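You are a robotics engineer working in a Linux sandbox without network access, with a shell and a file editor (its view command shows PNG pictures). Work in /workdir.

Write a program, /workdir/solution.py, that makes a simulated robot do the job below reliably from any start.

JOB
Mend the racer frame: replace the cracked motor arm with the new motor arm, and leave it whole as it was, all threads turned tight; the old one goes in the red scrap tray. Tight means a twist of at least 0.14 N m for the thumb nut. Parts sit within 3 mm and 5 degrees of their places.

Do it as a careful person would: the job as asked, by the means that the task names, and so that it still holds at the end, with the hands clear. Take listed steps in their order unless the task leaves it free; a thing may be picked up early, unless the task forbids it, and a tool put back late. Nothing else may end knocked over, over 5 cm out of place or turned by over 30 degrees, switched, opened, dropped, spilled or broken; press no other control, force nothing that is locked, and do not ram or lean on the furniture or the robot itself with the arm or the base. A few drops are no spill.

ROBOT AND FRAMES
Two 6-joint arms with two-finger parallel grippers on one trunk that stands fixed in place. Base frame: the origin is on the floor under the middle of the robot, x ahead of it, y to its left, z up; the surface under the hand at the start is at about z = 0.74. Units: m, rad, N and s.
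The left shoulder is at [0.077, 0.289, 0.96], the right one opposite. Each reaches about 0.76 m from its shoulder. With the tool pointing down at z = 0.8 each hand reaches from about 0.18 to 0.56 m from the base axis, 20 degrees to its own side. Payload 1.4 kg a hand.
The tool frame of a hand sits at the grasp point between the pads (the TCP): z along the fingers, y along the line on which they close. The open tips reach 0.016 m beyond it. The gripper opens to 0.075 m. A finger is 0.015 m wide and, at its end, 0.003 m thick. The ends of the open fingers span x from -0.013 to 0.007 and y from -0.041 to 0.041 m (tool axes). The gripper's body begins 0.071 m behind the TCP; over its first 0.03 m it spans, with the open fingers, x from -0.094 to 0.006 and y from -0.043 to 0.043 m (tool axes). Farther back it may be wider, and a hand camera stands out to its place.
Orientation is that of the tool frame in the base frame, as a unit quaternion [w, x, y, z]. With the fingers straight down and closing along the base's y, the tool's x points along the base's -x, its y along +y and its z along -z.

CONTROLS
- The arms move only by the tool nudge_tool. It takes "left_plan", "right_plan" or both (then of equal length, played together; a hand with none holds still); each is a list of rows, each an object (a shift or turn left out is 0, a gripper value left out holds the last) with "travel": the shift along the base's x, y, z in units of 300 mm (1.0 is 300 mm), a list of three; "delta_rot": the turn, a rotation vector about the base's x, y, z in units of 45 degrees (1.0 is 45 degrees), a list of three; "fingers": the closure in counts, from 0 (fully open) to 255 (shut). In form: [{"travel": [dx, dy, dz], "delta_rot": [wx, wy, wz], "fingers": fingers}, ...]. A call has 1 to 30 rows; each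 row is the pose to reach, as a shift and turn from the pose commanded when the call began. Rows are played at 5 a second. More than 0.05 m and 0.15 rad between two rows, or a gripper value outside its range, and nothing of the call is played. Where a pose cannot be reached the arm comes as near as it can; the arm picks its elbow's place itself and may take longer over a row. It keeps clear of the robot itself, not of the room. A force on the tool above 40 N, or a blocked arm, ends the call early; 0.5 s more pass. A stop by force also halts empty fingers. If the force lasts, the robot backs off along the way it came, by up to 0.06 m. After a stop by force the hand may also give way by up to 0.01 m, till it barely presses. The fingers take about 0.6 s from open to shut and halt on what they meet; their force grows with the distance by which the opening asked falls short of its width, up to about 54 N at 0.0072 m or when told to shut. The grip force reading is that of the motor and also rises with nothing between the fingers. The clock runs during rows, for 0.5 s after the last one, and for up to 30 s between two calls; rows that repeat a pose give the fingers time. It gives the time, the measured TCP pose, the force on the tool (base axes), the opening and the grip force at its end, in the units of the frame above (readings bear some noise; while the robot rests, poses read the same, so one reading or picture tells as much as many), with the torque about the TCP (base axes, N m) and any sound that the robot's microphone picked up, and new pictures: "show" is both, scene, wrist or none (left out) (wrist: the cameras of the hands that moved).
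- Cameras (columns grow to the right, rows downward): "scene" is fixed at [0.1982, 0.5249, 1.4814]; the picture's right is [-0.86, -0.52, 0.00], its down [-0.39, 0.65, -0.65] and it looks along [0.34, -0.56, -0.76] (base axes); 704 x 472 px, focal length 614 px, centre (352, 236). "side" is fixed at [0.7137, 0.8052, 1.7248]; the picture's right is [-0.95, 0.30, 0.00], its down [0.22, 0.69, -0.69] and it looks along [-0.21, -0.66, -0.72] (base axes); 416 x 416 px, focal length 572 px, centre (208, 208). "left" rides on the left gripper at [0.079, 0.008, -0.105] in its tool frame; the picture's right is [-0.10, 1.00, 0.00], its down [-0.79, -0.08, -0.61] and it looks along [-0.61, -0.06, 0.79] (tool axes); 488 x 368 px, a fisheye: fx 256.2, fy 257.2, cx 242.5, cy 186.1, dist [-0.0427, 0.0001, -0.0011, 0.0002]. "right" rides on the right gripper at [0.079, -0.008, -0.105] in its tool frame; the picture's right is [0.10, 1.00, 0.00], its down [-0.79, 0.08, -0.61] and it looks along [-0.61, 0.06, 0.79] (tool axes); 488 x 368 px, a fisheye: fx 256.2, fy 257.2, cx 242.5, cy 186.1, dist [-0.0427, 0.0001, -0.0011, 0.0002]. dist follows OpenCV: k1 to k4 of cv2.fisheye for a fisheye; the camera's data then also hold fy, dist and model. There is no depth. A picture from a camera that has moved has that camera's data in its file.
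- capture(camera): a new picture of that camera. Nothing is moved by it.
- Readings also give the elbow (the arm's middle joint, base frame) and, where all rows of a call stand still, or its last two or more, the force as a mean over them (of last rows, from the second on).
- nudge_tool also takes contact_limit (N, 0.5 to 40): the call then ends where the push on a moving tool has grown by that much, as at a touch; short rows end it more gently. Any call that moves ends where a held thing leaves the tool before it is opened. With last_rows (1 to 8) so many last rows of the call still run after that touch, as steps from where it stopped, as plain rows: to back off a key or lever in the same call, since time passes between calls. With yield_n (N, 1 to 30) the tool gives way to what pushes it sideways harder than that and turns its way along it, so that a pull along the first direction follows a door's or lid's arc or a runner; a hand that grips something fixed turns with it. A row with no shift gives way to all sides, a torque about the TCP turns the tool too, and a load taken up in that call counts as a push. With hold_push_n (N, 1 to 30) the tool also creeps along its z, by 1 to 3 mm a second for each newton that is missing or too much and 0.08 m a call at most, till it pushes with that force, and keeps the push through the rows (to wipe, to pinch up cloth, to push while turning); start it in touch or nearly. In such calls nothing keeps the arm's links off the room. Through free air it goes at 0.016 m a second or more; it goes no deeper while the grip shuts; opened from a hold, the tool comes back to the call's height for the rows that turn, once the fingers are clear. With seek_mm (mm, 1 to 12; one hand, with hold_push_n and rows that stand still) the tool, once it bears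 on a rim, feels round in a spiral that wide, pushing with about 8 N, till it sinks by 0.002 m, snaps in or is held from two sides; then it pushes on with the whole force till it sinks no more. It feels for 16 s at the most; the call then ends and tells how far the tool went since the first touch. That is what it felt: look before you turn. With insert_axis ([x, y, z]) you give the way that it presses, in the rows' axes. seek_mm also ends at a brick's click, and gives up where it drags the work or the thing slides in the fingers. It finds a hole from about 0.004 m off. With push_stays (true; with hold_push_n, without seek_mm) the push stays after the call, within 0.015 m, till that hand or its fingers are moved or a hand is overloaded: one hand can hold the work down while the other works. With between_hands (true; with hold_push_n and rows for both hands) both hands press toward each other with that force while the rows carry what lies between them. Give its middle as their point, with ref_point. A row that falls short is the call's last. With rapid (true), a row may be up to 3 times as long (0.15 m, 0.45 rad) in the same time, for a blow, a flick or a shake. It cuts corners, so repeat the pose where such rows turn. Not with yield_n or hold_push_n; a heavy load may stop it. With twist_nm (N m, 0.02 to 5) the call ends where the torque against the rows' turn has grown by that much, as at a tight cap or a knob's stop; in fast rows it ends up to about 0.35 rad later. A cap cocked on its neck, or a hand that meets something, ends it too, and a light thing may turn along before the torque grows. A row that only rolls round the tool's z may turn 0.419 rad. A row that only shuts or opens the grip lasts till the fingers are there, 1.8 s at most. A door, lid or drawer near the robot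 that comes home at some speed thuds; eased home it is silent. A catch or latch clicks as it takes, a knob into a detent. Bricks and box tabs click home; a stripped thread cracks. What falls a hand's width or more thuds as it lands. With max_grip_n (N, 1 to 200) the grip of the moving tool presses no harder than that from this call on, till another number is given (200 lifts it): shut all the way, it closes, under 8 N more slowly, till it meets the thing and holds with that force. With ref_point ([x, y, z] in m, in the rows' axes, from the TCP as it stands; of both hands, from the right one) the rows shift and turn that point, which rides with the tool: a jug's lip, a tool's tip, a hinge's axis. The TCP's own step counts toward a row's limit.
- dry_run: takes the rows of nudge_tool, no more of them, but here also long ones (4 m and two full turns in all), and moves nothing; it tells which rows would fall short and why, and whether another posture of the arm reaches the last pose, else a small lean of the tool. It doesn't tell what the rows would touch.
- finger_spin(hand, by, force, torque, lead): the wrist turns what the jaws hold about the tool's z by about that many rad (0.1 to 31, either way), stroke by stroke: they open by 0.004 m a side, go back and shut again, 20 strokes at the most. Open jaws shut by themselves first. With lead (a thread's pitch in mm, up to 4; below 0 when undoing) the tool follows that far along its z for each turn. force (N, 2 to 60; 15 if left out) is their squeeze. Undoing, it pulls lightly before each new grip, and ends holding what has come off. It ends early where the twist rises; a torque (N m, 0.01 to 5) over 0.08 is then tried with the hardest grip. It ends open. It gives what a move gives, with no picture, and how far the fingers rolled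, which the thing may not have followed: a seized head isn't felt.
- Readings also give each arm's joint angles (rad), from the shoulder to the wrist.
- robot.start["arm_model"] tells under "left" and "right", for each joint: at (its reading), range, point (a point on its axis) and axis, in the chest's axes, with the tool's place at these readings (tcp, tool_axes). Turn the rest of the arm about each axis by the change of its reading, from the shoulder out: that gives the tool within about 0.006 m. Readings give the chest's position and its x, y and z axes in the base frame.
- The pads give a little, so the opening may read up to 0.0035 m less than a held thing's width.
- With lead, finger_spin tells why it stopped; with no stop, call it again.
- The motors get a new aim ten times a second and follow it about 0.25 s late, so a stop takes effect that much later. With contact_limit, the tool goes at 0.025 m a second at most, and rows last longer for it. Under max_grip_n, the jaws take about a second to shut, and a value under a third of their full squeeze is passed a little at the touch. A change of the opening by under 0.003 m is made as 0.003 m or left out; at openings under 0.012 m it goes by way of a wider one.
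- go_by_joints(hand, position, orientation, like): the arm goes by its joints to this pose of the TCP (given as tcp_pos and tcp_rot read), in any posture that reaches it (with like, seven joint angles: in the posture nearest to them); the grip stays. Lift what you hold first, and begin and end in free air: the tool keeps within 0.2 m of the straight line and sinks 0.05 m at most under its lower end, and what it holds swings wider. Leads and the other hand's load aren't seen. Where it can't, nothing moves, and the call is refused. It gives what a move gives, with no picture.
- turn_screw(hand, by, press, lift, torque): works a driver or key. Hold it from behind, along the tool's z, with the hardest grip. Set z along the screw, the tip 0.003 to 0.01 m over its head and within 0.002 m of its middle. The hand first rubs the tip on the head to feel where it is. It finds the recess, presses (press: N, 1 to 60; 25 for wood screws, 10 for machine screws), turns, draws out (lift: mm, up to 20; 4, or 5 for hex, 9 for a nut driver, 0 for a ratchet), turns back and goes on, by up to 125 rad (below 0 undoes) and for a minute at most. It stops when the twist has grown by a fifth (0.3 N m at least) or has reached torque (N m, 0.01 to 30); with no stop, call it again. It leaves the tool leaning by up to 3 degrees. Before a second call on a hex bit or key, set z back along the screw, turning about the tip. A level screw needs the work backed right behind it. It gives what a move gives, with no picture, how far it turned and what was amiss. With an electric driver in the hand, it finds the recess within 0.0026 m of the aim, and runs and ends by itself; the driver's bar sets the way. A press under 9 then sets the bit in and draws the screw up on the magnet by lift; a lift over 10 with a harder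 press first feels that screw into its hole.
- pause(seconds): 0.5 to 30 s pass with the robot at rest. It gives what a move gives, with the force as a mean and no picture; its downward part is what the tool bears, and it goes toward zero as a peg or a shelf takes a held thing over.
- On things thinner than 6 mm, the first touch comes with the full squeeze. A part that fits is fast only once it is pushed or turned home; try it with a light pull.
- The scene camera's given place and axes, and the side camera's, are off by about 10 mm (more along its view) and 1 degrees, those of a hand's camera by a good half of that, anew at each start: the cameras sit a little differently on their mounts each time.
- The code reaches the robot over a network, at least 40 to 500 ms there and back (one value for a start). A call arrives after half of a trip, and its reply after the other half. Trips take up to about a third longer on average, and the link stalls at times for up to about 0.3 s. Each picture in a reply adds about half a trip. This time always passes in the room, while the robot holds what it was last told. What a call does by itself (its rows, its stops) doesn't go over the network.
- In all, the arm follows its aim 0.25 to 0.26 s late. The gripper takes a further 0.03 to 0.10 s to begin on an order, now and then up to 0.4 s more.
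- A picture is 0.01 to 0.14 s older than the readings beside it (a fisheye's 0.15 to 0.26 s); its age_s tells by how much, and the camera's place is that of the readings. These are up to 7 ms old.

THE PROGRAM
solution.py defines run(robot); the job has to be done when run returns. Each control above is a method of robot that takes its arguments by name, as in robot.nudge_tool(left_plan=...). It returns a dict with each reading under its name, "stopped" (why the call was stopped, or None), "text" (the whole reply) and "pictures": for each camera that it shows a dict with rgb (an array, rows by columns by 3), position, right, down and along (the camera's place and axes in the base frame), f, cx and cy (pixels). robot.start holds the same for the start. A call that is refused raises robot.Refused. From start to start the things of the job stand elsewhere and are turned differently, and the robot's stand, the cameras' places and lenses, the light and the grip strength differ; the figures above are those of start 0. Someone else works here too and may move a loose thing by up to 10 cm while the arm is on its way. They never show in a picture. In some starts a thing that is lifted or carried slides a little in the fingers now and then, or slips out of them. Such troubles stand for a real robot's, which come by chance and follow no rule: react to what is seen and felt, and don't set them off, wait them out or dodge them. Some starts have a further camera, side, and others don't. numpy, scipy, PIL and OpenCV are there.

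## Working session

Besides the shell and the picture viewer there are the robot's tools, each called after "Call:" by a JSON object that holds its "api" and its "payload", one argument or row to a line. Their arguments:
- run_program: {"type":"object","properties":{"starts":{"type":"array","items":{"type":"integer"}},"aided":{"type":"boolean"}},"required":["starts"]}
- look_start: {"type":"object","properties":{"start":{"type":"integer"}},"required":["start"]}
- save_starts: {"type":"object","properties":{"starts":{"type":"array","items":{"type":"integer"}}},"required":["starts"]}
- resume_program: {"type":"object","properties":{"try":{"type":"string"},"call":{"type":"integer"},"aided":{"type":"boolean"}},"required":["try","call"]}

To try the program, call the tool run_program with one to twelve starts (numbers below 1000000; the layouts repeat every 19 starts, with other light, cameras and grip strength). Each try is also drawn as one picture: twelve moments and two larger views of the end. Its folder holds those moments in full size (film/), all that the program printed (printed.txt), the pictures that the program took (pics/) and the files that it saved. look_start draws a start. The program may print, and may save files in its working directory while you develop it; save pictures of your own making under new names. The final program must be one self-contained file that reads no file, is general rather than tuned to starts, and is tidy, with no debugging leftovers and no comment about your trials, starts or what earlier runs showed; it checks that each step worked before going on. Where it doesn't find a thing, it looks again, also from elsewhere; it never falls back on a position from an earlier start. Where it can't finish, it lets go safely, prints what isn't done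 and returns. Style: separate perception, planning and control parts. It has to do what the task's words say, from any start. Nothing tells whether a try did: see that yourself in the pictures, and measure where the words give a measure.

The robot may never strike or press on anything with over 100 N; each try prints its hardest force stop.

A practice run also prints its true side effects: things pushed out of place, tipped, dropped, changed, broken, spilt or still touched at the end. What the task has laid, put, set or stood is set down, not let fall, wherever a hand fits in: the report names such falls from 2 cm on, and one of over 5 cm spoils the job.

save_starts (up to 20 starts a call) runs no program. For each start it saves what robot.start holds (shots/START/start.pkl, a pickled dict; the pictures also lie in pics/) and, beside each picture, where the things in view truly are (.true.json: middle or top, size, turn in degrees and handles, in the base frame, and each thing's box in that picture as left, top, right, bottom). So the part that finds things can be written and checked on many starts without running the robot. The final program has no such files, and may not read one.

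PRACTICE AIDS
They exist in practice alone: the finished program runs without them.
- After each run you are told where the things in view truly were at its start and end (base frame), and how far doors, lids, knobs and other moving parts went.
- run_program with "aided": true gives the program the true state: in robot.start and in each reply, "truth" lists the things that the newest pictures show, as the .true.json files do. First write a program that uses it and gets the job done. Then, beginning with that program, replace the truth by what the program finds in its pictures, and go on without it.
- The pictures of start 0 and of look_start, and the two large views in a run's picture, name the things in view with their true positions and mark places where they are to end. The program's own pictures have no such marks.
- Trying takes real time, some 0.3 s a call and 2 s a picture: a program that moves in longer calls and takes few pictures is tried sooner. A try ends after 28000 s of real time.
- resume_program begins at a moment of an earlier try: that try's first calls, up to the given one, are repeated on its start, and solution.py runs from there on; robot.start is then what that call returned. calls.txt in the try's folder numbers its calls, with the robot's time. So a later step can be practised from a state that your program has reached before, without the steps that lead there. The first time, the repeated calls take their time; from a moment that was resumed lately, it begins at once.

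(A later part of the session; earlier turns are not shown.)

```bash
cd /workdir/dev; cat hand.py
```

```text
PRESSING_FORCE = 4.5
# How far each joint's command must lead the joint before friction lets it follow, in rad.
DEAD_BAND = np.array([5, 15, 11, 12, 8, 7]) * 1e-3


class Setback(Exception):
    """Something went wrong that trying again may mend."""


def between(start, goal, step, angle=0.1):
    """Poses from one pose to another in steps that slow down at the end."""
    twist = twist_between(start, goal, start[:3, 3])
    count = max(1, math.ceil(max(np.linalg.norm(twist[:3]) / step, np.linalg.norm(twist[3:]) / angle)))
    shares = np.arange(1, count + 1) / count
    if count > 1:
        shares = np.r_[shares[:-1], 1 - 0.4 / count, 1 - 0.12 / count, 1]
    return [nudged(start, twist * share, start[:3, 3]) for share in shares]


class Hand:
    """Commands one arm, and keeps track of the pose that it was last told to take."""

    def __init__(self, robot, bench, side):
        self.robot, self.bench, self.side, self.arm = robot, bench, side, bench.arms[side]
        self.reply, self.aim_joints, self.hold = robot.start, self.arm.joints, None
        self.resting = self.squeezing = False

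    @property
    def pressing(self):
        """Whether the tool bears on something below it."""
        return self.reply[self.side + "_force"][2] > PRESSING_FORCE

    def _plan(self, rows):
        """Rows of joint angles and openings as the robot takes them, with long ones cut in pieces."""
        tool_at, last, plan = self.arm.chain.tool_at, self.aim_joints, []
        for joints, opening in rows:
            twist = twist_between(tool_at(last), tool_at(joints), tool_at(last)[:3, 3])
            count = max(1, math.ceil(max(np.linalg.norm(twist[:3]) / 0.046, np.linalg.norm(twist[3:]) / 0.147)))
            plan += [(last + (joints - last) * k / count, opening) for k in range(1, count + 1)]
            last = joints
        return plan

    def _row(self, joints, opening):
        aim = self.arm.chain.tool_at(self.aim_joints)
        twist = twist_between(aim, self.arm.chain.tool_at(joints), aim[:3, 3])
        row = {"travel": (twist[:3] / 0.3).tolist(), "delta_rot": (twist[3:] / (45 * DEG)).tolist()}
        if opening is not None:
            row["fingers"] = int(round(255 * (1 - min(1.0, opening / FULL_OPENING))))
        return row

    def play(self, rows, show="wrist", **options):
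        """Command a list of (joint angles, opening or None) rows, and take a picture at the end."""
        rows, self.resting = self._plan(rows), False
        while rows:
            batch, rows = rows[:30], rows[30:]
            if batch[-1][1] is not None:
                self.squeezing = batch[-1][1] == 0
            self.reply = self.robot.nudge_tool(**{self.side + "_plan": [self._row(*row) for row in batch]},
                                               show="none" if rows else show, **options)
            self.arm.note(self.reply)
            cut_short = self.reply["stopped"] or "out of reach" in self.reply["text"]
            self.aim_joints = self.arm.joints if cut_short else batch[-1][0]
            if self.side in self.reply.get("pictures", {}):
                self.bench.views[self.side] = View(self.reply["pictures"][self.side])
            if self.hold and (self.arm.opening < 0.6 * self.hold.grip.width * MM or "left the tool" in self.reply["text"]):
                part, self.hold = self.hold.part, None
                part.lose()
                raise Setback(f"the {part.kind.name} slipped out of the fingers")
            if self.reply["stopped"]:
                raise Setback(f"the {self.side} arm was stopped: {self.reply['stopped']}")

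    def wait(self):
        """Stand still for a moment, and take a new picture."""
        self.play([(self.aim_joints, None)] * 3)

    def rows_along(self, poses, opening=None):
        """Rows through true tool poses, each joint led by its dead band in the way it is going."""
        rows, last = [], self.arm.joints
        for goal in poses:
            joints = self.arm.joints_for(goal, last)[0]
            rows.append((self.arm.chain.within(joints + DEAD_BAND * np.clip((joints - last) / 0.002, -1, 1)), opening))
            last = joints
        return rows + rows[-1:]

    def glide(self, goal, step=0.01, opening=None):
        self.play(self.rows_along(between(self.arm.world, goal, step), opening))

    def bringing(self, frame):
        """The tool pose that brings the held part to a pose."""
        return frame @ inverse(self.hold.part.state)

    def lowest(self, tool):
        """The height of the fingertips or of the lowest point of the load, at a tool pose."""
        points = [(0, 0, 0.016)]
        if self.hold:
            points += list(carry(self.hold.part.state, self.hold.part.corners()))
        return carry(tool, points)[:, 2].min()

    def above(self, tool):
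        return raised(tool, max(0.0, TRAVEL_HEIGHT - self.lowest(tool)))

    def travel(self, goal, opening=None):
        """Go up to a safe height and across, the way the joints turn, to above a pose."""
        if self.squeezing and not self.hold:
            self.open(self.arm.opening + 15 * MM)
        start, end = self.above(self.arm.world), self.above(goal)
        first, last = self.arm.joints_for(start, self.arm.joints)[0], self.arm.joints_for(end)[0]
        count = math.ceil(np.abs(last - first).max() / 0.1) + 1
        shares = (1 - np.cos(np.arange(1, count) / count * math.pi)) / 4 + np.arange(1, count) / count / 2
        across = [self.above(self.arm.world_at(first + (last - first) * share)) for share in shares]
        rise = between(self.arm.world, start, 0.015)
        rows = self.rows_along(rise + across + [end])
        self.play([(joints, opening if k >= len(rise) else None) for k, (joints, _) in enumerate(rows)])

    def steer(self, goal):
        """One small correction toward a pose: each joint is pushed on by what it still lacks."""
        miss = self.arm.joints_for(goal, self.arm.joints)[0] - self.arm.joints
        way = np.sign(miss) * (np.abs(miss) > 0.0008)
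        lead = self.aim_joints - self.arm.joints
        lead = np.where(way, way * np.clip(way * lead, 0.25 * DEAD_BAND, 3 * DEAD_BAND), 0.8 * lead)
        self.play([(self.arm.chain.within(self.arm.joints + lead + 0.85 * miss), None)] * 2)

    def open(self, opening):
        """Stop pushing, then open the fingers."""
        self.hold = None
        self.play([(self.arm.joints, None)] * 2 + [(self.arm.joints, opening)] * 4)

    def shut(self, force):
        self.play([(self.aim_joints, 0.0)] * 7, max_grip_n=force)
```

```bash
cd /workdir/dev; cat skills.py
```

```text
GRIP_FORCE = 40
HOME = 2.8 * MM
REST_PLACES = {"left": (0.26, 0.37), "right": (0.26, -0.37)}
REST_HEIGHT = TABLE_HEIGHT + 0.16
LOOKOUTS = [np.array([x, y, TABLE_HEIGHT]) for x in (0.4, 0.55, 0.25) for y in (0.15, 0.31, -0.01, 0.47, -0.17, -0.33)]
CLOSE_VIEW, WIDE_VIEW = 0.2, 0.28


class Handler:
    """Finds parts, picks them up, and sets them down or fits them, under the eye of the hand's camera."""

    def __init__(self, robot):
        self.robot, self.bench = robot, Bench(robot.start)
        self.planner = Planner(self.bench)
        self.hands = {side: Hand(robot, self.bench, side) for side in self.bench.arms}
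        self.empty_grabs = []

    def refresh(self):
        for name in self.bench.fixed_cameras:
            self.bench.views[name] = View(self.robot.capture(camera=name)["pictures"][name])

    def rest(self, hand):
        if not hand.resting:
            hand.travel(pose((*REST_PLACES[hand.side], REST_HEIGHT)) @ grip_pose(LEANS[0]))
            hand.resting = True

    def engage(self, side):
        """The hand of this side, with the other one out of its way."""
        for hand in self.hands.values():
            if hand.side != side:
                self.rest(hand)
        return self.hands[side]

    def holder(self):
        return next((hand for hand in self.hands.values() if hand.hold), None)

    def look_at(self, spot, distance, target=None, swing=0, lean=0):
        """Point a hand's camera at a spot. Gives the hand, and whether the target shows where it is expected."""
        hand = self.holder() or self.engage("left" if spot[1] > -0.03 else "right")
        tool = self.planner.viewpoint(hand.arm, spot, distance, swing, lean)
        if tool is None:
            hand.wait()
        else:
            hand.travel(tool, None if hand.hold else FULL_OPENING)
        return hand, self.bench.observe(hand.side, target)

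    def map_room(self, part):
        """Tell the planner where the table is bare, or bears nothing but this part."""
        self.refresh()
        self.bench.follow_box()
        self.planner.room = self.bench.room(self.bench.views, part)

    def hunt(self, part, spot, distance, reach):
        """Look at a spot from three sides. Gives the likeliest poses of a part around it, each with its fit."""
        glimpses = [self.bench.glimpse(self.look_at(spot, distance, None, swing, lean)[0].side)
                    for swing, lean in ((-55, 15), (55, 15), (0, -10))]
        return self.bench.hunt(part, glimpses, spot, reach)

    def finds(self, part, lookouts):
        """Poses that a part may have, with their fit: each seen from a lookout, and again from close by."""
        core, visited = np.array(part.kind.fall.core) * MM, []
        for lookout in lookouts:
            for rough, frame in self.hunt(part, lookout, WIDE_VIEW, 0.11):
                spot = carry(frame, core)
                if rough > 0.5 * part.kind.fall.sure and all(np.linalg.norm(spot - other) > 0.015 for other in visited):
                    visited.append(spot)
                    refuted = sum(np.linalg.norm(spot - grab) < 0.015 for grab in self.empty_grabs)
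                    yield from ((score * 0.7 ** refuted, close) for score, close in self.hunt(part, spot, CLOSE_VIEW, 0.025)[:1])

    def seek_fallen(self, part, lookouts):
        """Search for a part that may lie anywhere, and in any way. Gives whether it was found."""
        best, frame = 0.6 * part.kind.fall.sure, None
        for score, found in self.finds(part, lookouts):
            if score > best:
                best, frame = score, found
            if best > part.kind.fall.sure:
                break
        if frame is not None:
            hand, _ = self.look_at(carry(frame, np.array(part.kind.grip.spot) * MM), CLOSE_VIEW, lean=10)
            self.bench.adopt(hand.side, part, frame)
        return part.placed

    def seek_tray(self, tray, lookouts):
        """Search for the tray with all cameras, and make sure of it from above. Gives whether it was found."""
        for lookout in lookouts:
            hand, _ = self.look_at(lookout, WIDE_VIEW)
            self.refresh()
            if self.bench.find_roughly(tray, [hand.side, *self.bench.fixed_cameras], 0.25) > 0.25:
                if self.look_at(tray.spot(), WIDE_VIEW, tray, lean=10)[1]:
                    return True
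                tray.lose()
        return False

    def seek(self, part):
        """Find a part: where it was last, and then from one lookout after another."""
        last = part.spot()
        if part.parent is self.bench.body and not part.askew and self.look_at(last, CLOSE_VIEW, part, lean=10)[1]:
            return
        last[2] = TABLE_HEIGHT + 0.01
        lookouts = sorted([last, *LOOKOUTS], key=lambda spot: np.linalg.norm(spot - last))
        part.lose()
        if not (self.seek_tray if part is self.bench.tray else self.seek_fallen)(part, lookouts):
            raise Setback(f"the {part.kind.name} is nowhere to be seen")

    def check(self, hand, target):
        """Measure a thing in the hand's newest picture or a second one; if it has left its place, find it and start over."""
        if self.bench.observe(hand.side, target):
            return
        hand.wait()
        if self.bench.observe(hand.side, target):
            return
        if target is self.bench.body:
            self.bench.register(hand.side)
            raise Setback("the racer was not where it was expected")
        self.seek(target)
        raise Setback(f"the {target.kind.name} was not where it was expected")

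    def align(self, hand, target, goal, gaps, sideways, vertical, tries=12):
        """Correct the tool toward goal() until gaps() are within tolerance, or it bears on something."""
        for _ in range(tries):
            across, up = gaps()
            if up > -vertical and (hand.pressing or (across < sideways and up < vertical)):
                return
            hand.steer(goal())
            self.check(hand, target)

    def close_in(self, hand, part, grip, tool):
        """Bring the open fingers down around a part, to the tool pose that tool() gives."""
        def gaps(height):
            return offsets(hand.arm.world, raised(tool(), height), [(x, 0, 0.016) for x in (-0.02, 0.02)])

        clear = (grip.height + 10) * MM
        hand.travel(tool(), grip.opening)
        self.check(hand, part)
        hand.glide(raised(tool(), clear))
        self.check(hand, part)
        self.align(hand, part, lambda: raised(tool(), clear), partial(gaps, clear), 2.5 * MM, 6 * MM)
        hand.glide(tool(), 0.005)
        self.check(hand, part)
        self.align(hand, part, tool, partial(gaps, 0), (1.5 if part.parent else 3.5) * MM, 1.3 * MM)
        across, up = gaps(0)
        if across > (3.5 if part.parent else 6) * MM or abs(up) > (4 if hand.pressing else 2.5) * MM:
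            self.planner.failed_tools.append(tool())
            raise Setback(f"the fingers did not get around the {part.kind.name}")

    def take_hold(self, hand, hold):
        """Note that the shut fingers hold a part: centred between them and square to their pads."""
        part, forced = hold.part, [1, 3, 5]
        if abs(hand.arm.opening - hold.grip.width * MM) > (5 if hold.rolling else 3) * MM:
            self.empty_grabs.append(carry(part.world, np.array(part.kind.fall.core) * MM))
            raise Setback(f"the fingers did not shut on the {part.kind.name}")
        part.attach(hand.arm)
        part.loosen(spread((0.7, 20, 0.5), (10, 1, 20)), hold.frame)
        slip = twist_between(np.eye(4), grip_pose(hold.lean) @ part.state @ hold.frame, np.zeros(3))
        slope = self.bench.belief.rows(part, adjoint(inverse(hold.frame)))
        self.bench.belief.impose(slope[forced], -slip[forced], (0.3 * MM, 0.7 * DEG, 0.5 * DEG))
        hand.hold = hold

    def draw_out(self, hand, rise):
        """Raise the held part off the racer in small steps. If the racer comes along, set it back and give False."""
        bench = self.bench
        start, bottom = inverse(bench.body.world) @ hand.arm.world, bench.height_on_racer(hand.hold.part)
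        for _ in range(16):
            risen = hand.arm.world[2, 3] - (bench.body.world @ start)[2, 3]
            hand.steer(raised(bench.body.world @ start, max(risen, 0) + 4 * MM))
            bench.body.loosen(flat_spread(0.4, 0.4))
            height, lift = bench.parting(hand.side)
            if lift > 2 * MM:
                break
            if lift < 1 * MM:
                bench.observe(hand.side)
            if height > bottom + rise:
                return True
        hand.glide(raised(bench.body.world @ start, -1 * MM), 0.002)
        bench.body.loosen(flat_spread(0.7, 0.7))
        return False

    def pick(self, hold):
        hand, part = self.engage(hold.arm.side), hold.part
        self.close_in(hand, part, hold.grip, lambda: part.world @ hold.tool)
        seat = part.state if part.parent is self.bench.body else None
        hand.shut(GRIP_FORCE)
        self.take_hold(hand, hold)
        self.bench.observe(hand.side)
        if seat is not None and not self.draw_out(hand, (part.kind.depth + 1) * MM):
            self.let_go(hand, seat, self.bench.body)
            raise Setback(f"the {part.kind.name} clings to the racer")
        hand.glide(raised(hand.arm.world, 15 * MM), 0.005)
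        self.bench.observe(hand.side)
        return hand

    def move_aside(self, part, acceptable=lambda frame: True):
        """Set a part down on a bare spot of the table, rolled toward upright if it has toppled."""
        self.map_room(part)
        hold = self.planner.any_hold(part)
        if not hold:
            raise Setback(f"the {part.kind.name} cannot be reached")
        self.park(self.pick(hold), acceptable)

    def stand_up(self, part):
        """See to it that a part's place is known, and that it stands level."""
        for _ in range(6):
            if not part.placed or part.askew:
                self.seek(part)
            if not part.askew:
                return
            self.move_aside(part)
        raise Setback(f"the {part.kind.name} does not stand up")

    def fetch(self, part, goals=(), leans=LEANS, sides=("left", "right")):
        """Get a part into a hand so that it can be put at one of the goals, if need be by way of a better place."""
        if self.holder() and self.holder().hold.rolling:
            self.park(self.holder())
        if self.holder():
            return self.holder()
        arms = [self.bench.arms[side] for side in sides]
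        for _ in range(3):
            self.stand_up(part)
            self.map_room(part)
            hold = self.planner.hold(part, arms, part.world, goals, leans)
            if hold:
                return self.pick(hold)
            self.move_aside(part, lambda frame: self.planner.hold(part, arms, frame, goals, leans))
        raise Setback(f"the {part.kind.name} cannot be taken the right way")

    def let_go(self, hand, frame, parent=None):
        """Open the fingers and rise. The part is then expected at a pose in the room or in its parent, unless it may roll."""
        part, grip, rolling = hand.hold.part, hand.hold.grip, hand.hold.rolling
        hand.open(grip.opening)
        part.put(frame, flat_spread(3, 3) if parent is None else flat_spread(0.7, 0.7), parent)
        if rolling:
            part.lose()
        hand.glide(raised(hand.arm.world, (grip.height + 16) * MM), 0.006)
        self.check(hand, None if rolling else part)

    def set_down(self, hand, place, target=None):
        """Set the held part down on a level surface, at the pose that place() gives."""
        part = hand.hold.part
        hand.travel(hand.bringing(place()))
        self.check(hand, target)
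        for height in (12 * MM, -7 * MM, -15 * MM):
            hand.glide(hand.bringing(raised(place(), height)), 0.01 if height > 0 else 0.004)
            self.check(hand, target)
            if height < 0 and offsets(part.world, raised(place(), height), part.holes())[1] > 3.5 * MM:
                break
        surface, foot = place()[2, 3], part.along(hand.hold.grip.spot[:1])
        if offsets(part.world, place(), foot)[1] > 9 * MM:
            raise Setback(f"the {part.kind.name} does not come down")
        if hand.hold.rolling:
            return self.let_go(hand, part.world)
        part.bear_on(self.bench.table, surface - TABLE_HEIGHT, foot[0], 1 * MM)
        self.let_go(hand, levelled(part.world, surface))

    def park(self, hand, acceptable=lambda frame: True):
        """Set the held part down on a bare spot of the table."""
        self.map_room(hand.hold.part)
        frame = self.planner.parking(hand.hold, acceptable)
        if frame is None:
            raise Setback(f"there is no room to set the {hand.hold.part.kind.name} down")
        self.set_down(hand, lambda: frame)

    def put_aside(self, part):
        """See to it that a part stands on the bare table."""
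        if self.holder():
            self.park(self.holder())
        self.stand_up(part)
        if part.world[2, 3] > TABLE_HEIGHT + 2 * MM:
            self.move_aside(part)

    def offer(self, hand, seat):
        """Line the held part up over a seat on the racer, and lower it as far as it goes. Gives what is left of the way."""
        part, body = hand.hold.part, self.bench.body
        poised = (part.kind.depth + 3) * MM

        def tool(height):
            return hand.bringing(raised(body.world @ seat, height))

        def gaps(height):
            return offsets(part.world, raised(body.world @ seat, height), part.holes())

        if gaps(0)[0] > 10 * MM:
            hand.travel(tool(0))
            self.check(hand, body)
        for height, step in ((poised + 8 * MM, 0.008), (poised, 0.003)):
            hand.glide(tool(height), step)
            self.check(hand, body)
        self.align(hand, body, partial(tool, poised), partial(gaps, poised), 0.65 * MM, 2.2 * MM)
        stalls, lowest = 0, gaps(0)[1]
        while stalls < (1 if lowest < HOME else 4) and lowest > -0.5 * MM:
            hand.steer(tool(lowest - 3 * MM))
            self.check(hand, body)
            up = gaps(0)[1]
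            stalls, lowest = 0 if up < lowest - 0.6 * MM else stalls + 1, min(up, lowest)
        return gaps(0)
```

```bash
cd /workdir/dev; cat job.py lying.py
```

```text
RUNNING_GRIP, HARDEST_GRIP = 22, 200
TIGHT_TWIST, LEAST_TWIST = 0.3, 0.21
ATTEMPTS = 7
TURNING_OPENING = (NUT.grip.width + 12) * MM


def spaced(start, end, step=0.135):
    return np.linspace(start, end, max(1, math.ceil(abs(end - start) / step)) + 1)


class NutDriver:
    """Works one thumb nut with the left hand's fingers, stroke by stroke about its stud."""

    def __init__(self, handler, nut, seat):
        self.handler, self.bench, self.nut, self.seat = handler, handler.bench, nut, seat
        self.hand, self.turns, self.sweep = handler.hands["left"], 0.0, None

    def prepare(self):
        self.handler.engage(self.hand.side)
        if not self.hand.hold:
            self.sweep = self.handler.planner.sweep(self.hand.arm, self.bench.body.world @ self.seat)

    @property
    def turns_per_stroke(self):
        return (self.sweep.high - self.sweep.low) / (2 * math.pi)

    @property
    def height(self):
        """How far the nut is seen to stand above its seat."""
        return self.nut.state[2, 3] - self.seat[2, 3]

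    @property
    def heading(self):
        return yaw_of(self.hand.arm.world @ inverse(grip_pose(self.sweep.lean)))

    @property
    def on_stud(self):
        return self.bench.seated(self.nut, self.seat, THREAD_TURNS * THREAD_PITCH + 3 * MM)

    def tool(self, heading, rise=0.0):
        return flat_pose(*carry(self.nut.world, np.array(NUT.grip.spot) * MM + (0, 0, rise)), heading) @ grip_pose(self.sweep.lean)

    def arc(self, start, end, opening, rise=0.0):
        return self.hand.rows_along([self.tool(heading, rise) for heading in spaced(start, end)[1:]], opening)

    def stroke(self, start, end, force, show="none"):
        """Shut the fingers and turn the nut from one heading to another."""
        self.hand.play([(self.hand.aim_joints, 0.0)] * 5 + self.arc(start, end, 0.0, -0.5 * MM), show, max_grip_n=force)
        if abs(self.hand.arm.opening - NUT.grip.width * MM) > 3 * MM:
            raise Setback("the fingers did not shut on the thumb nut")
        turns = (end - start) / (2 * math.pi)
        self.turns += turns
        height = np.clip(self.height + turns * THREAD_PITCH, 0, THREAD_TURNS * THREAD_PITCH)
        self.nut.state = raised(self.nut.state, height - self.height)
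        self.nut.loosen(spread((0.05, 0.05, 0.3), 0))
        self.bench.body.loosen(flat_spread(0.5, 0.5))

    def swing_back(self, end):
        """Open the fingers and turn them back for the next stroke."""
        self.hand.play([(self.hand.aim_joints, TURNING_OPENING)] * 2 + self.arc(self.heading, end, TURNING_OPENING))
        self.handler.check(self.hand, self.nut)
        self.handler.align(self.hand, self.nut, partial(self.tool, end),
                           lambda: offsets(self.hand.arm.world, self.tool(end), [(0, 0, 0.016)]), 2 * MM, 2.2 * MM, 4)

    def comes_off(self, heading):
        """Try whether the gripped nut lifts off its stud. If it does, the hand holds it."""
        height, free = self.height, False
        try:
            self.handler.take_hold(self.hand, Hold.upright(self.hand.arm, self.nut, heading - yaw_of(self.nut.world), self.sweep.lean))
            self.bench.observe(self.hand.side)
            free = self.handler.draw_out(self.hand, 3.5 * MM)
        finally:
            if not free:
                self.leave_on_stud(height)
        return free

    def leave_on_stud(self, height):
        self.hand.hold = None
        self.nut.put(raised(self.seat, height), spread(0.2, 0), self.bench.body)

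    def unscrew(self):
        """Turn the nut off its stud; the hand holds it afterwards."""
        self.prepare()
        low = self.sweep.low
        self.handler.close_in(self.hand, self.nut, NUT.grip, partial(self.tool, low))
        for _ in range(math.ceil(2 * THREAD_TURNS / self.turns_per_stroke)):
            if abs(self.height / THREAD_PITCH - self.turns) > 1.3:
                self.turns = self.height / THREAD_PITCH
            safe = THREAD_TURNS - self.turns_per_stroke / 2 - self.turns
            share = safe / math.ceil(safe / self.turns_per_stroke) if safe > 0.02 else self.turns_per_stroke
            high = low + share * 2 * math.pi
            self.stroke(low, high, HARDEST_GRIP if self.turns < 1 else GRIP_FORCE, "none" if safe > 0.02 else "wrist")
            if safe <= 0.02 and self.comes_off(high):
                return
            self.swing_back(low)
        raise Setback("the thumb nut does not come off")

    def catch_thread(self, reach):
        """Rub the held nut over its stud and turn it. It has taken the thread if it stays in line against a sideways push."""
        hand, body = self.hand, self.bench.body
        seats = [self.seat @ flat_pose(0, 0, THREAD_TURNS * THREAD_PITCH, heading - hand.hold.heading - yaw_of(body.world))
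                 for heading in spaced(self.sweep.high - 5 * DEG, self.sweep.low)]
        self.handler.offer(hand, seats[0])

        def tool(seat, along, aside, up):
            return hand.bringing(body.world @ seat @ flat_pose(0, 0, up, hand.hold.heading)
                                 @ flat_pose(along, aside, 0, -hand.hold.heading))

        rub = [tool(seats[0], share * reach, 0, -3 * MM) for share in (0, 0.5, 1, 1, 0.5, 0, -0.5, -1, -1, -0.5)]
        push = [tool(seats[-1], 0, 4 * MM, 0)] * 2
        hand.play(hand.rows_along(rub + [tool(seat, 0, 0, -3 * MM) for seat in seats] + push))
        body.loosen(flat_spread(0.5, 0.5))
        self.handler.check(hand, body)
        _, aside, up = (inverse(body.world @ seats[-1] @ flat_pose(0, 0, 0, hand.hold.heading)) @ self.nut.world)[:3, 3]
        return abs(aside) < 1.2 * MM and up < 2 * MM

    def start_on_thread(self):
        """Fetch the nut, and leave it on the top of its thread with the fingers ready for a stroke."""
        hand = self.handler.fetch(self.nut, leans=[self.sweep.lean], sides=[self.hand.side])
        for reach in np.array([3, 4, 5, 6]) * MM:
            across, up = offsets(self.nut.world, self.bench.body.world @ self.seat, self.nut.holes())
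            touching = across < 5 * MM and up < THREAD_TURNS * THREAD_PITCH + 3 * MM
            if (touching and not self.handler.draw_out(hand, 3.5 * MM)) or self.catch_thread(reach):
                self.turns = THREAD_TURNS - self.turns_per_stroke
                self.leave_on_stud(self.turns * THREAD_PITCH)
                hand.open(TURNING_OPENING)
                return self.swing_back(self.sweep.high)
        raise Setback("the thumb nut does not take to its thread")

    def run_down(self):
        for _ in range(math.ceil(1.5 * THREAD_TURNS / self.turns_per_stroke)):
            if self.height < 0.3 * MM or (self.turns < self.turns_per_stroke and self.height < 1 * MM):
                return
            if self.height > (self.turns + 1.5) * THREAD_PITCH:
                break
            self.stroke(self.sweep.high, self.sweep.low, RUNNING_GRIP)
            self.swing_back(self.sweep.high)
        raise Setback("the thumb nut does not run down its thread")

    def tighten(self):
        """Turn in short steps until the wrist feels the nut tight, or the fingers slip at a twist that is enough."""
        hand, headings = self.hand, spaced(self.sweep.high, self.sweep.low, 12 * DEG)
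        hard_steps = 0
        for _ in range(math.ceil(2.5 / self.turns_per_stroke)):
            hand.shut(HARDEST_GRIP)
            for start, end in zip(headings, headings[1:]):
                rows = self.arc(start, end, 0.0)
                hand.play(rows + rows[-1:], "none")
                twist = hand.reply[hand.side + "_torque"][2]
                hard_steps += twist > LEAST_TWIST
                if twist > TIGHT_TWIST or hard_steps > 4:
                    self.turns = 0.0
                    hand.open(NUT.grip.opening)
                    return
            self.swing_back(self.sweep.high)
        raise Setback("the thumb nut does not get tight")

    def screw_on(self):
        self.prepare()
        if self.on_stud:
            self.handler.close_in(self.hand, self.nut, NUT.grip, partial(self.tool, self.sweep.high))
            self.turns = self.height / THREAD_PITCH
            if self.turns > THREAD_TURNS - 1.5:
                self.hand.shut(GRIP_FORCE)
                self.comes_off(self.sweep.high)
        if not self.on_stud:
            self.start_on_thread()
        self.run_down()
        self.tighten()
        self.hand.glide(raised(self.hand.arm.world, 0.025), 0.006)
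        self.handler.check(self.hand, self.nut)


class Repair:
    """The job's steps. Each may be begun again after a setback, and takes up where things stand."""

    def __init__(self, robot):
        self.handler = Handler(robot)
        self.bench, self.cracked, self.seat = self.handler.bench, None, None
        self.drivers = [NutDriver(self.handler, nut, seat) for nut, seat in zip(self.bench.nuts, NUT_SEATS)]

    def steps(self):
        return [("finding the racer and its cracked arm", self.survey),
                *(("taking a thumb nut off", partial(self.remove_nut, driver)) for driver in self.drivers),
                ("taking the clamp plate off", partial(self.handler.put_aside, self.bench.plate)),
                ("putting the cracked arm in the scrap tray", self.scrap_cracked),
                ("fitting the new arm", lambda: self.fit(self.bench.spare, self.seat)),
                ("putting the clamp plate back", lambda: self.fit(self.bench.plate, PLATE_SEAT)),
                *(("screwing a thumb nut on", driver.screw_on) for driver in self.drivers)]

    def survey(self):
        """Find the racer and its cracked arm, from further viewpoints if need be, and roughly the new arm and the tray."""
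        bench, names = self.bench, [*self.bench.fixed_cameras, "left"]
        for lookout in LOOKOUTS:
            if any(bench.find_racer(name) for name in names):
                for name in names:
                    bench.register(name)
                self.cracked = bench.find_cracked()
            if self.cracked:
                break
            self.handler.look_at(lookout, WIDE_VIEW)
            self.handler.refresh()
        else:
            raise Setback("the racer and its cracked arm are nowhere to be seen")
        self.seat = ARM_SEATS[bench.fitted.index(self.cracked)]
        bench.leaflet.put(flat_pose(*bench.jig.world[:3, 3]), spread(0, 0))
        for part in (bench.spare, bench.tray):
            part.state = bench.jig.world
            bench.find_roughly(part, bench.fixed_cameras, 0.35)

    def remove_nut(self, driver):
        if driver.on_stud:
            driver.unscrew()
        self.handler.put_aside(driver.nut)

    def scrap_cracked(self):
        handler, tray = self.handler, self.bench.tray
        for part in (tray, self.cracked):
            if not part.placed:
                handler.seek(part)
        if not self.cracked.parent and self.bench.in_tray(self.cracked) and not handler.planner.any_hold(self.cracked):
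            return
        places = [flat_pose(0, 0, TRAY_FLOOR, yaw * DEG) @ flat_pose(-70 * MM, 0, 0) for yaw in (0, 180, 15, -15, 195, 165)]
        hand = handler.fetch(self.cracked, [tray.world @ place for place in places], sides=("right", "left"))
        rates = [min(0.1, handler.planner.rate(hand.hold, [tray.world @ place])) for place in places]
        if max(rates) < 0:
            handler.park(hand)
            raise Setback("the scrap tray is out of this hand's reach")
        handler.set_down(hand, lambda: tray.world @ places[np.argmax(rates)], tray)
        if not self.bench.in_tray(self.cracked):
            raise Setback("the cracked motor arm does not lie in the scrap tray")

    def fit(self, part, seat):
        body = self.bench.body
        if self.bench.seated(part, seat, 1.5 * MM):
            return
        hand = self.handler.fetch(part, [body.world @ seat], FITTING_LEANS)
        for _ in range(5):
            across, up = self.handler.offer(hand, seat)
            if across < 2 * MM and up < HOME:
                return self.handler.let_go(hand, seat, body)
        self.handler.park(hand)
        raise Setback(f"the {part.kind.name} did not go home")

    def withdraw(self):
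        """Set down whatever a hand still holds, and move both hands clear."""
        if self.handler.holder():
            self.handler.park(self.handler.holder())
        for hand in self.handler.hands.values():
            self.handler.rest(hand)


def attempt(robot, name, step):
    """Begin a step again and again until it has worked. Gives whether it has."""
    for _ in range(ATTEMPTS):
        try:
            step()
            return True
        except (Setback, robot.Refused) as trouble:
            print(f"Setback while {name}: {trouble}.")
    return False


def run(robot):
    repair = Repair(robot)
    steps = repair.steps()
    while steps and attempt(robot, *steps[0]):
        steps.pop(0)
    left = [name for name, _ in steps]
    if not attempt(robot, "clearing the hands", repair.withdraw):
        left.append("clearing the hands")
    print("Not done: " + "; ".join(left) + "." if left else "The racer is mended.")


RELIEF_CELLS = 80


def disc(size):
    return cv2.getStructuringElement(cv2.MORPH_ELLIPSE, (size, size))


def soften(layer, blur):
    return cv2.GaussianBlur(layer.astype(np.float32), (0, 0), blur)


class Glimpse(Overhead):
    """A close picture, with the direction of those of its edges that no known thing accounts for."""

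    def __init__(self, view, camera, table, things, covers):
        super().__init__(view, camera, table, covers)
        self.depth, known = self.render([thing for thing in things if thing.shape is not BOX_SHAPE] + covers, 2)
        plain = (cv2.dilate(known, disc(7)) == cv2.erode(known, disc(7))) & ~np.isin(known, [UNKNOWN, SHINY])
        plain &= cv2.dilate(cv2.morphologyEx(cv2.medianBlur(self.kinds["teal"], 5), cv2.MORPH_CLOSE, disc(21)), disc(7)) < 0.5
        fine = soften(look_of(view.rgb), 1) - 0.7 * soften(look_of(view.rgb), 3)
        doubled = (cv2.Sobel(fine, -1, 1, 0) + 1j * cv2.Sobel(fine, -1, 0, 1)) ** 2
        strength = np.abs(doubled).sum(-1)
        doubled = doubled.sum(-1) / (strength + 25 * np.median(strength[plain]) + 0.06) * plain
        self.grain = {blur: soften(np.dstack([doubled.real, doubled.imag]), blur) for blur in (1, 2, 4, 5)}
        strange = 1 - cv2.dilate(np.float32(known == MATERIALS.index("purple")), disc(13))
        self.kinds.update(edgy=2 * np.maximum(soften(np.abs(doubled), 5) - np.linalg.norm(self.grain[5], axis=-1), 0),
                          purple=soften(self.kinds["purple"] * strange, 5), green=cv2.blur(self.kinds["green"], (41, 41)))

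    def likeness(self, shape, frame, trials, blur):
        """How well the picture shows the edges of a shape at trial poses, which lie near a frame."""
        near = self.back @ frame
        points, tangents = (np.vstack(part)[::blur] for part in zip(*(solid.edges(inverse(near)[:3, 3]) for solid in shape)))
        seen = carry(near, points)
        shown = first_hits([shape], [near], unit(seen))[0] > np.linalg.norm(seen, axis=1) - 0.7 * MM
        along = (self.view.project(seen + 1e-4 * tangents @ near[:3, :3].T) - self.view.project(seen))[shown] @ (1, 1j)
        across = -along ** 2 / np.abs(along) / np.abs(along).max()
        seen = carry_all(self.back @ trials, points[shown])
        pixels = self.view.project(seen).astype(np.float32)
        clear = cv2.remap(self.depth, pixels, None, cv2.INTER_NEAREST) > np.linalg.norm(seen, axis=-1) - 6 * MM
        grain = cv2.remap(self.grain[blur], pixels, None, cv2.INTER_LINEAR) * clear[..., None]
        return (across.real @ grain[..., 0] + across.imag @ grain[..., 1]) / math.sqrt(np.abs(across).sum() * 100 / blur)


def relief(things, spots):
    """The height over the table of the topmost thing at each of some spots."""
    eye = np.array([*spots.reshape(-1, 2).mean(0), TABLE_HEIGHT + 20])
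    rays = unit(np.pad(spots.reshape(-1, 2) - eye[:2], ((0, 0), (0, 1)), constant_values=-20))
    depth = first_hits([thing.shape for thing in things], [pose(-eye) @ thing.world for thing in things], rays)[0]
    return (20 + depth * rays[:, 2]).reshape(spots.shape[:-1])


class Hunt:
    """The search for a part, however it lies, in several glimpses of one region."""

    def __init__(self, kind, glimpses, middle, floors, things):
        self.kind, self.fall, self.glimpses = kind, kind.fall, glimpses
        self.core, self.small = np.array(kind.fall.core) * MM, kind is NUT
        self.corners = np.vstack([solid.corners[::2] if len(solid.corners) > 8 else solid.points[::3] for solid in kind.fall.shape if len(solid.points)])
        self.middle, self.random = middle[:2], np.random.default_rng(0)
        cells = np.moveaxis(np.indices([2 * RELIEF_CELLS + 1] * 2), 0, -1) - RELIEF_CELLS
        self.reliefs = [relief(group, self.middle + cells * CELL) for group in (floors, things)]

    def heights(self, points):
        """How high points lie over the floor under them, and over the topmost thing there."""
        cells = np.clip(np.round((points[..., :2] - self.middle) / CELL).astype(int), -RELIEF_CELLS, RELIEF_CELLS)
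        i, j = np.moveaxis(cells + RELIEF_CELLS, -1, 0)
        return [points[..., 2] - TABLE_HEIGHT - heights[i, j] for heights in self.reliefs]

    def oddness(self, trials):
        """How much speaks against poses: that the part is sunk in the floor, floats, or perches on something."""
        over_floor, over_top = (heights.min(0) for heights in self.heights(carry_all(trials, self.corners)))
        return (ramp(over_floor, -2 * MM, -12 * MM) + ramp(over_top, 2 * MM, 12 * MM)) / 2 + 0.15 * ramp(over_floor, 3 * MM, 8 * MM)

    def clusters(self, reach):
        """Groups of places at which all glimpses show something like the part's core, the likeliest first."""
        xs, ys = (np.arange(-reach, reach, CELL) + centre for centre in self.middle)
        heights = np.arange(8, 64, 2.5 if self.small else 5) * MM
        places = np.stack(np.meshgrid(xs, ys, TABLE_HEIGHT + heights, indexing="ij"), -1)
        score = np.dstack([np.mean([np.sqrt(glimpse.layer(self.fall.look, xs, ys, height, 0.05)) for glimpse in self.glimpses], 0)
                           for height in heights]) * (1 - 2 * heights)
        if self.small:
            on_floor, on_top = (np.abs(over - 10 * MM) < 3 * MM for over in self.heights(places))
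            score *= np.maximum(on_floor, 0.7 * on_top)
        for _ in range(30 if self.small else 3):
            top, distance = score.max(), np.linalg.norm(places - places.reshape(-1, 3)[score.argmax()], axis=-1)
            if top < 0.25:
                return
            yield places[(distance < 16 * MM) & (score > (0.5 if self.small else 0.8) * top)]
            score[distance < (16 if self.small else 30) * MM] = 0

    def postures(self):
        for roll, pitch in itertools.product(self.fall.rolls, self.fall.pitches):
            yaws = np.arange(0, 360 / max(1, self.kind.symmetry), self.fall.yaw_step)
            for yaw in yaws if self.kind.symmetry or roll % 180 else [0]:
                yield pose(rotation=Rotation.from_euler("xyz", (roll, pitch, yaw), degrees=True).as_matrix()) @ pose(-self.core)

    def scores(self, frame, trials, blur):
        return np.mean([glimpse.likeness(self.fall.shape, frame, trials, blur) for glimpse in self.glimpses], 0) - self.oddness(trials)

    def best_of(self, frame, trials, blur):
        scores = self.scores(frame, trials, blur)
        return scores.max(), trials[scores.argmax()]

    def polish(self, frame, blurs):
        """Climb from a pose to a better one: each round of chance trials is spread like the best of the round before."""
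        pivot, lever = self.corners.mean(0), max(10 * MM, np.ptp(self.corners[:, 0]) / 3)
        scatter = np.eye(6) * (blurs[0] * MM) ** 2
        for blur in blurs:
            steps = np.vstack([np.zeros(6), self.random.multivariate_normal(np.zeros(6), scatter, 200)])
            moves = np.tile(np.eye(4), (len(steps), 1, 1))
            moves[:, :3, 3], moves[:, :3, :3] = steps[:, :3], Rotation.from_rotvec(steps[:, 3:] / (12 * MM, lever, lever)).as_matrix()
            trials = frame @ pose(pivot) @ moves @ pose(-pivot)
            scores = self.scores(frame, trials, blur)
            best = steps[np.argsort(-scores)[:20]]
            frame, scatter = trials[scores.argmax()], best.T @ best / len(best) + np.eye(6) * (0.1 * blur * MM) ** 2
        return scores.max(), frame

    def distinct(self, found, count, angle):
        """The best few of some scored poses, leaving out those that lie near a better one and are turned like it."""
        kept = []
        for score, frame in sorted(found, key=lambda pair: -pair[0]):
            if len(kept) < count and not any(np.linalg.norm(carry(frame, self.core) - carry(other, self.core)) < 12 * MM
                                             and self.turned(frame, other) < angle for _, other in kept):
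                kept.append((score, frame))
        return kept

    def turned(self, frame, other):
        between = inverse(other) @ frame
        return np.linalg.norm(turn_of(between[:3, :3])) if self.kind.symmetry else tilt_of(between)

    def find(self, reach):
        """The likeliest places of the part within a reach of the middle: how well it fits at each, and its pose."""
        blur, found = 2 if self.small else 4, []
        for places in self.clusters(reach):
            shifts = np.array([pose(place) for place in places])
            found += [self.best_of(pose(places.mean(0)) @ posture, shifts @ posture, blur) for posture in self.postures()]
        for count, blurs in ((40, (blur,) * 4), (15, (blur,) * 3 + (2,) * 5), (7, (2,) * 4 + (1,) * 8)):
            found = [self.polish(frame, blurs) for _, frame in self.distinct(found, count, 6 * DEG)]
        return self.distinct(found, 3, math.inf)
```

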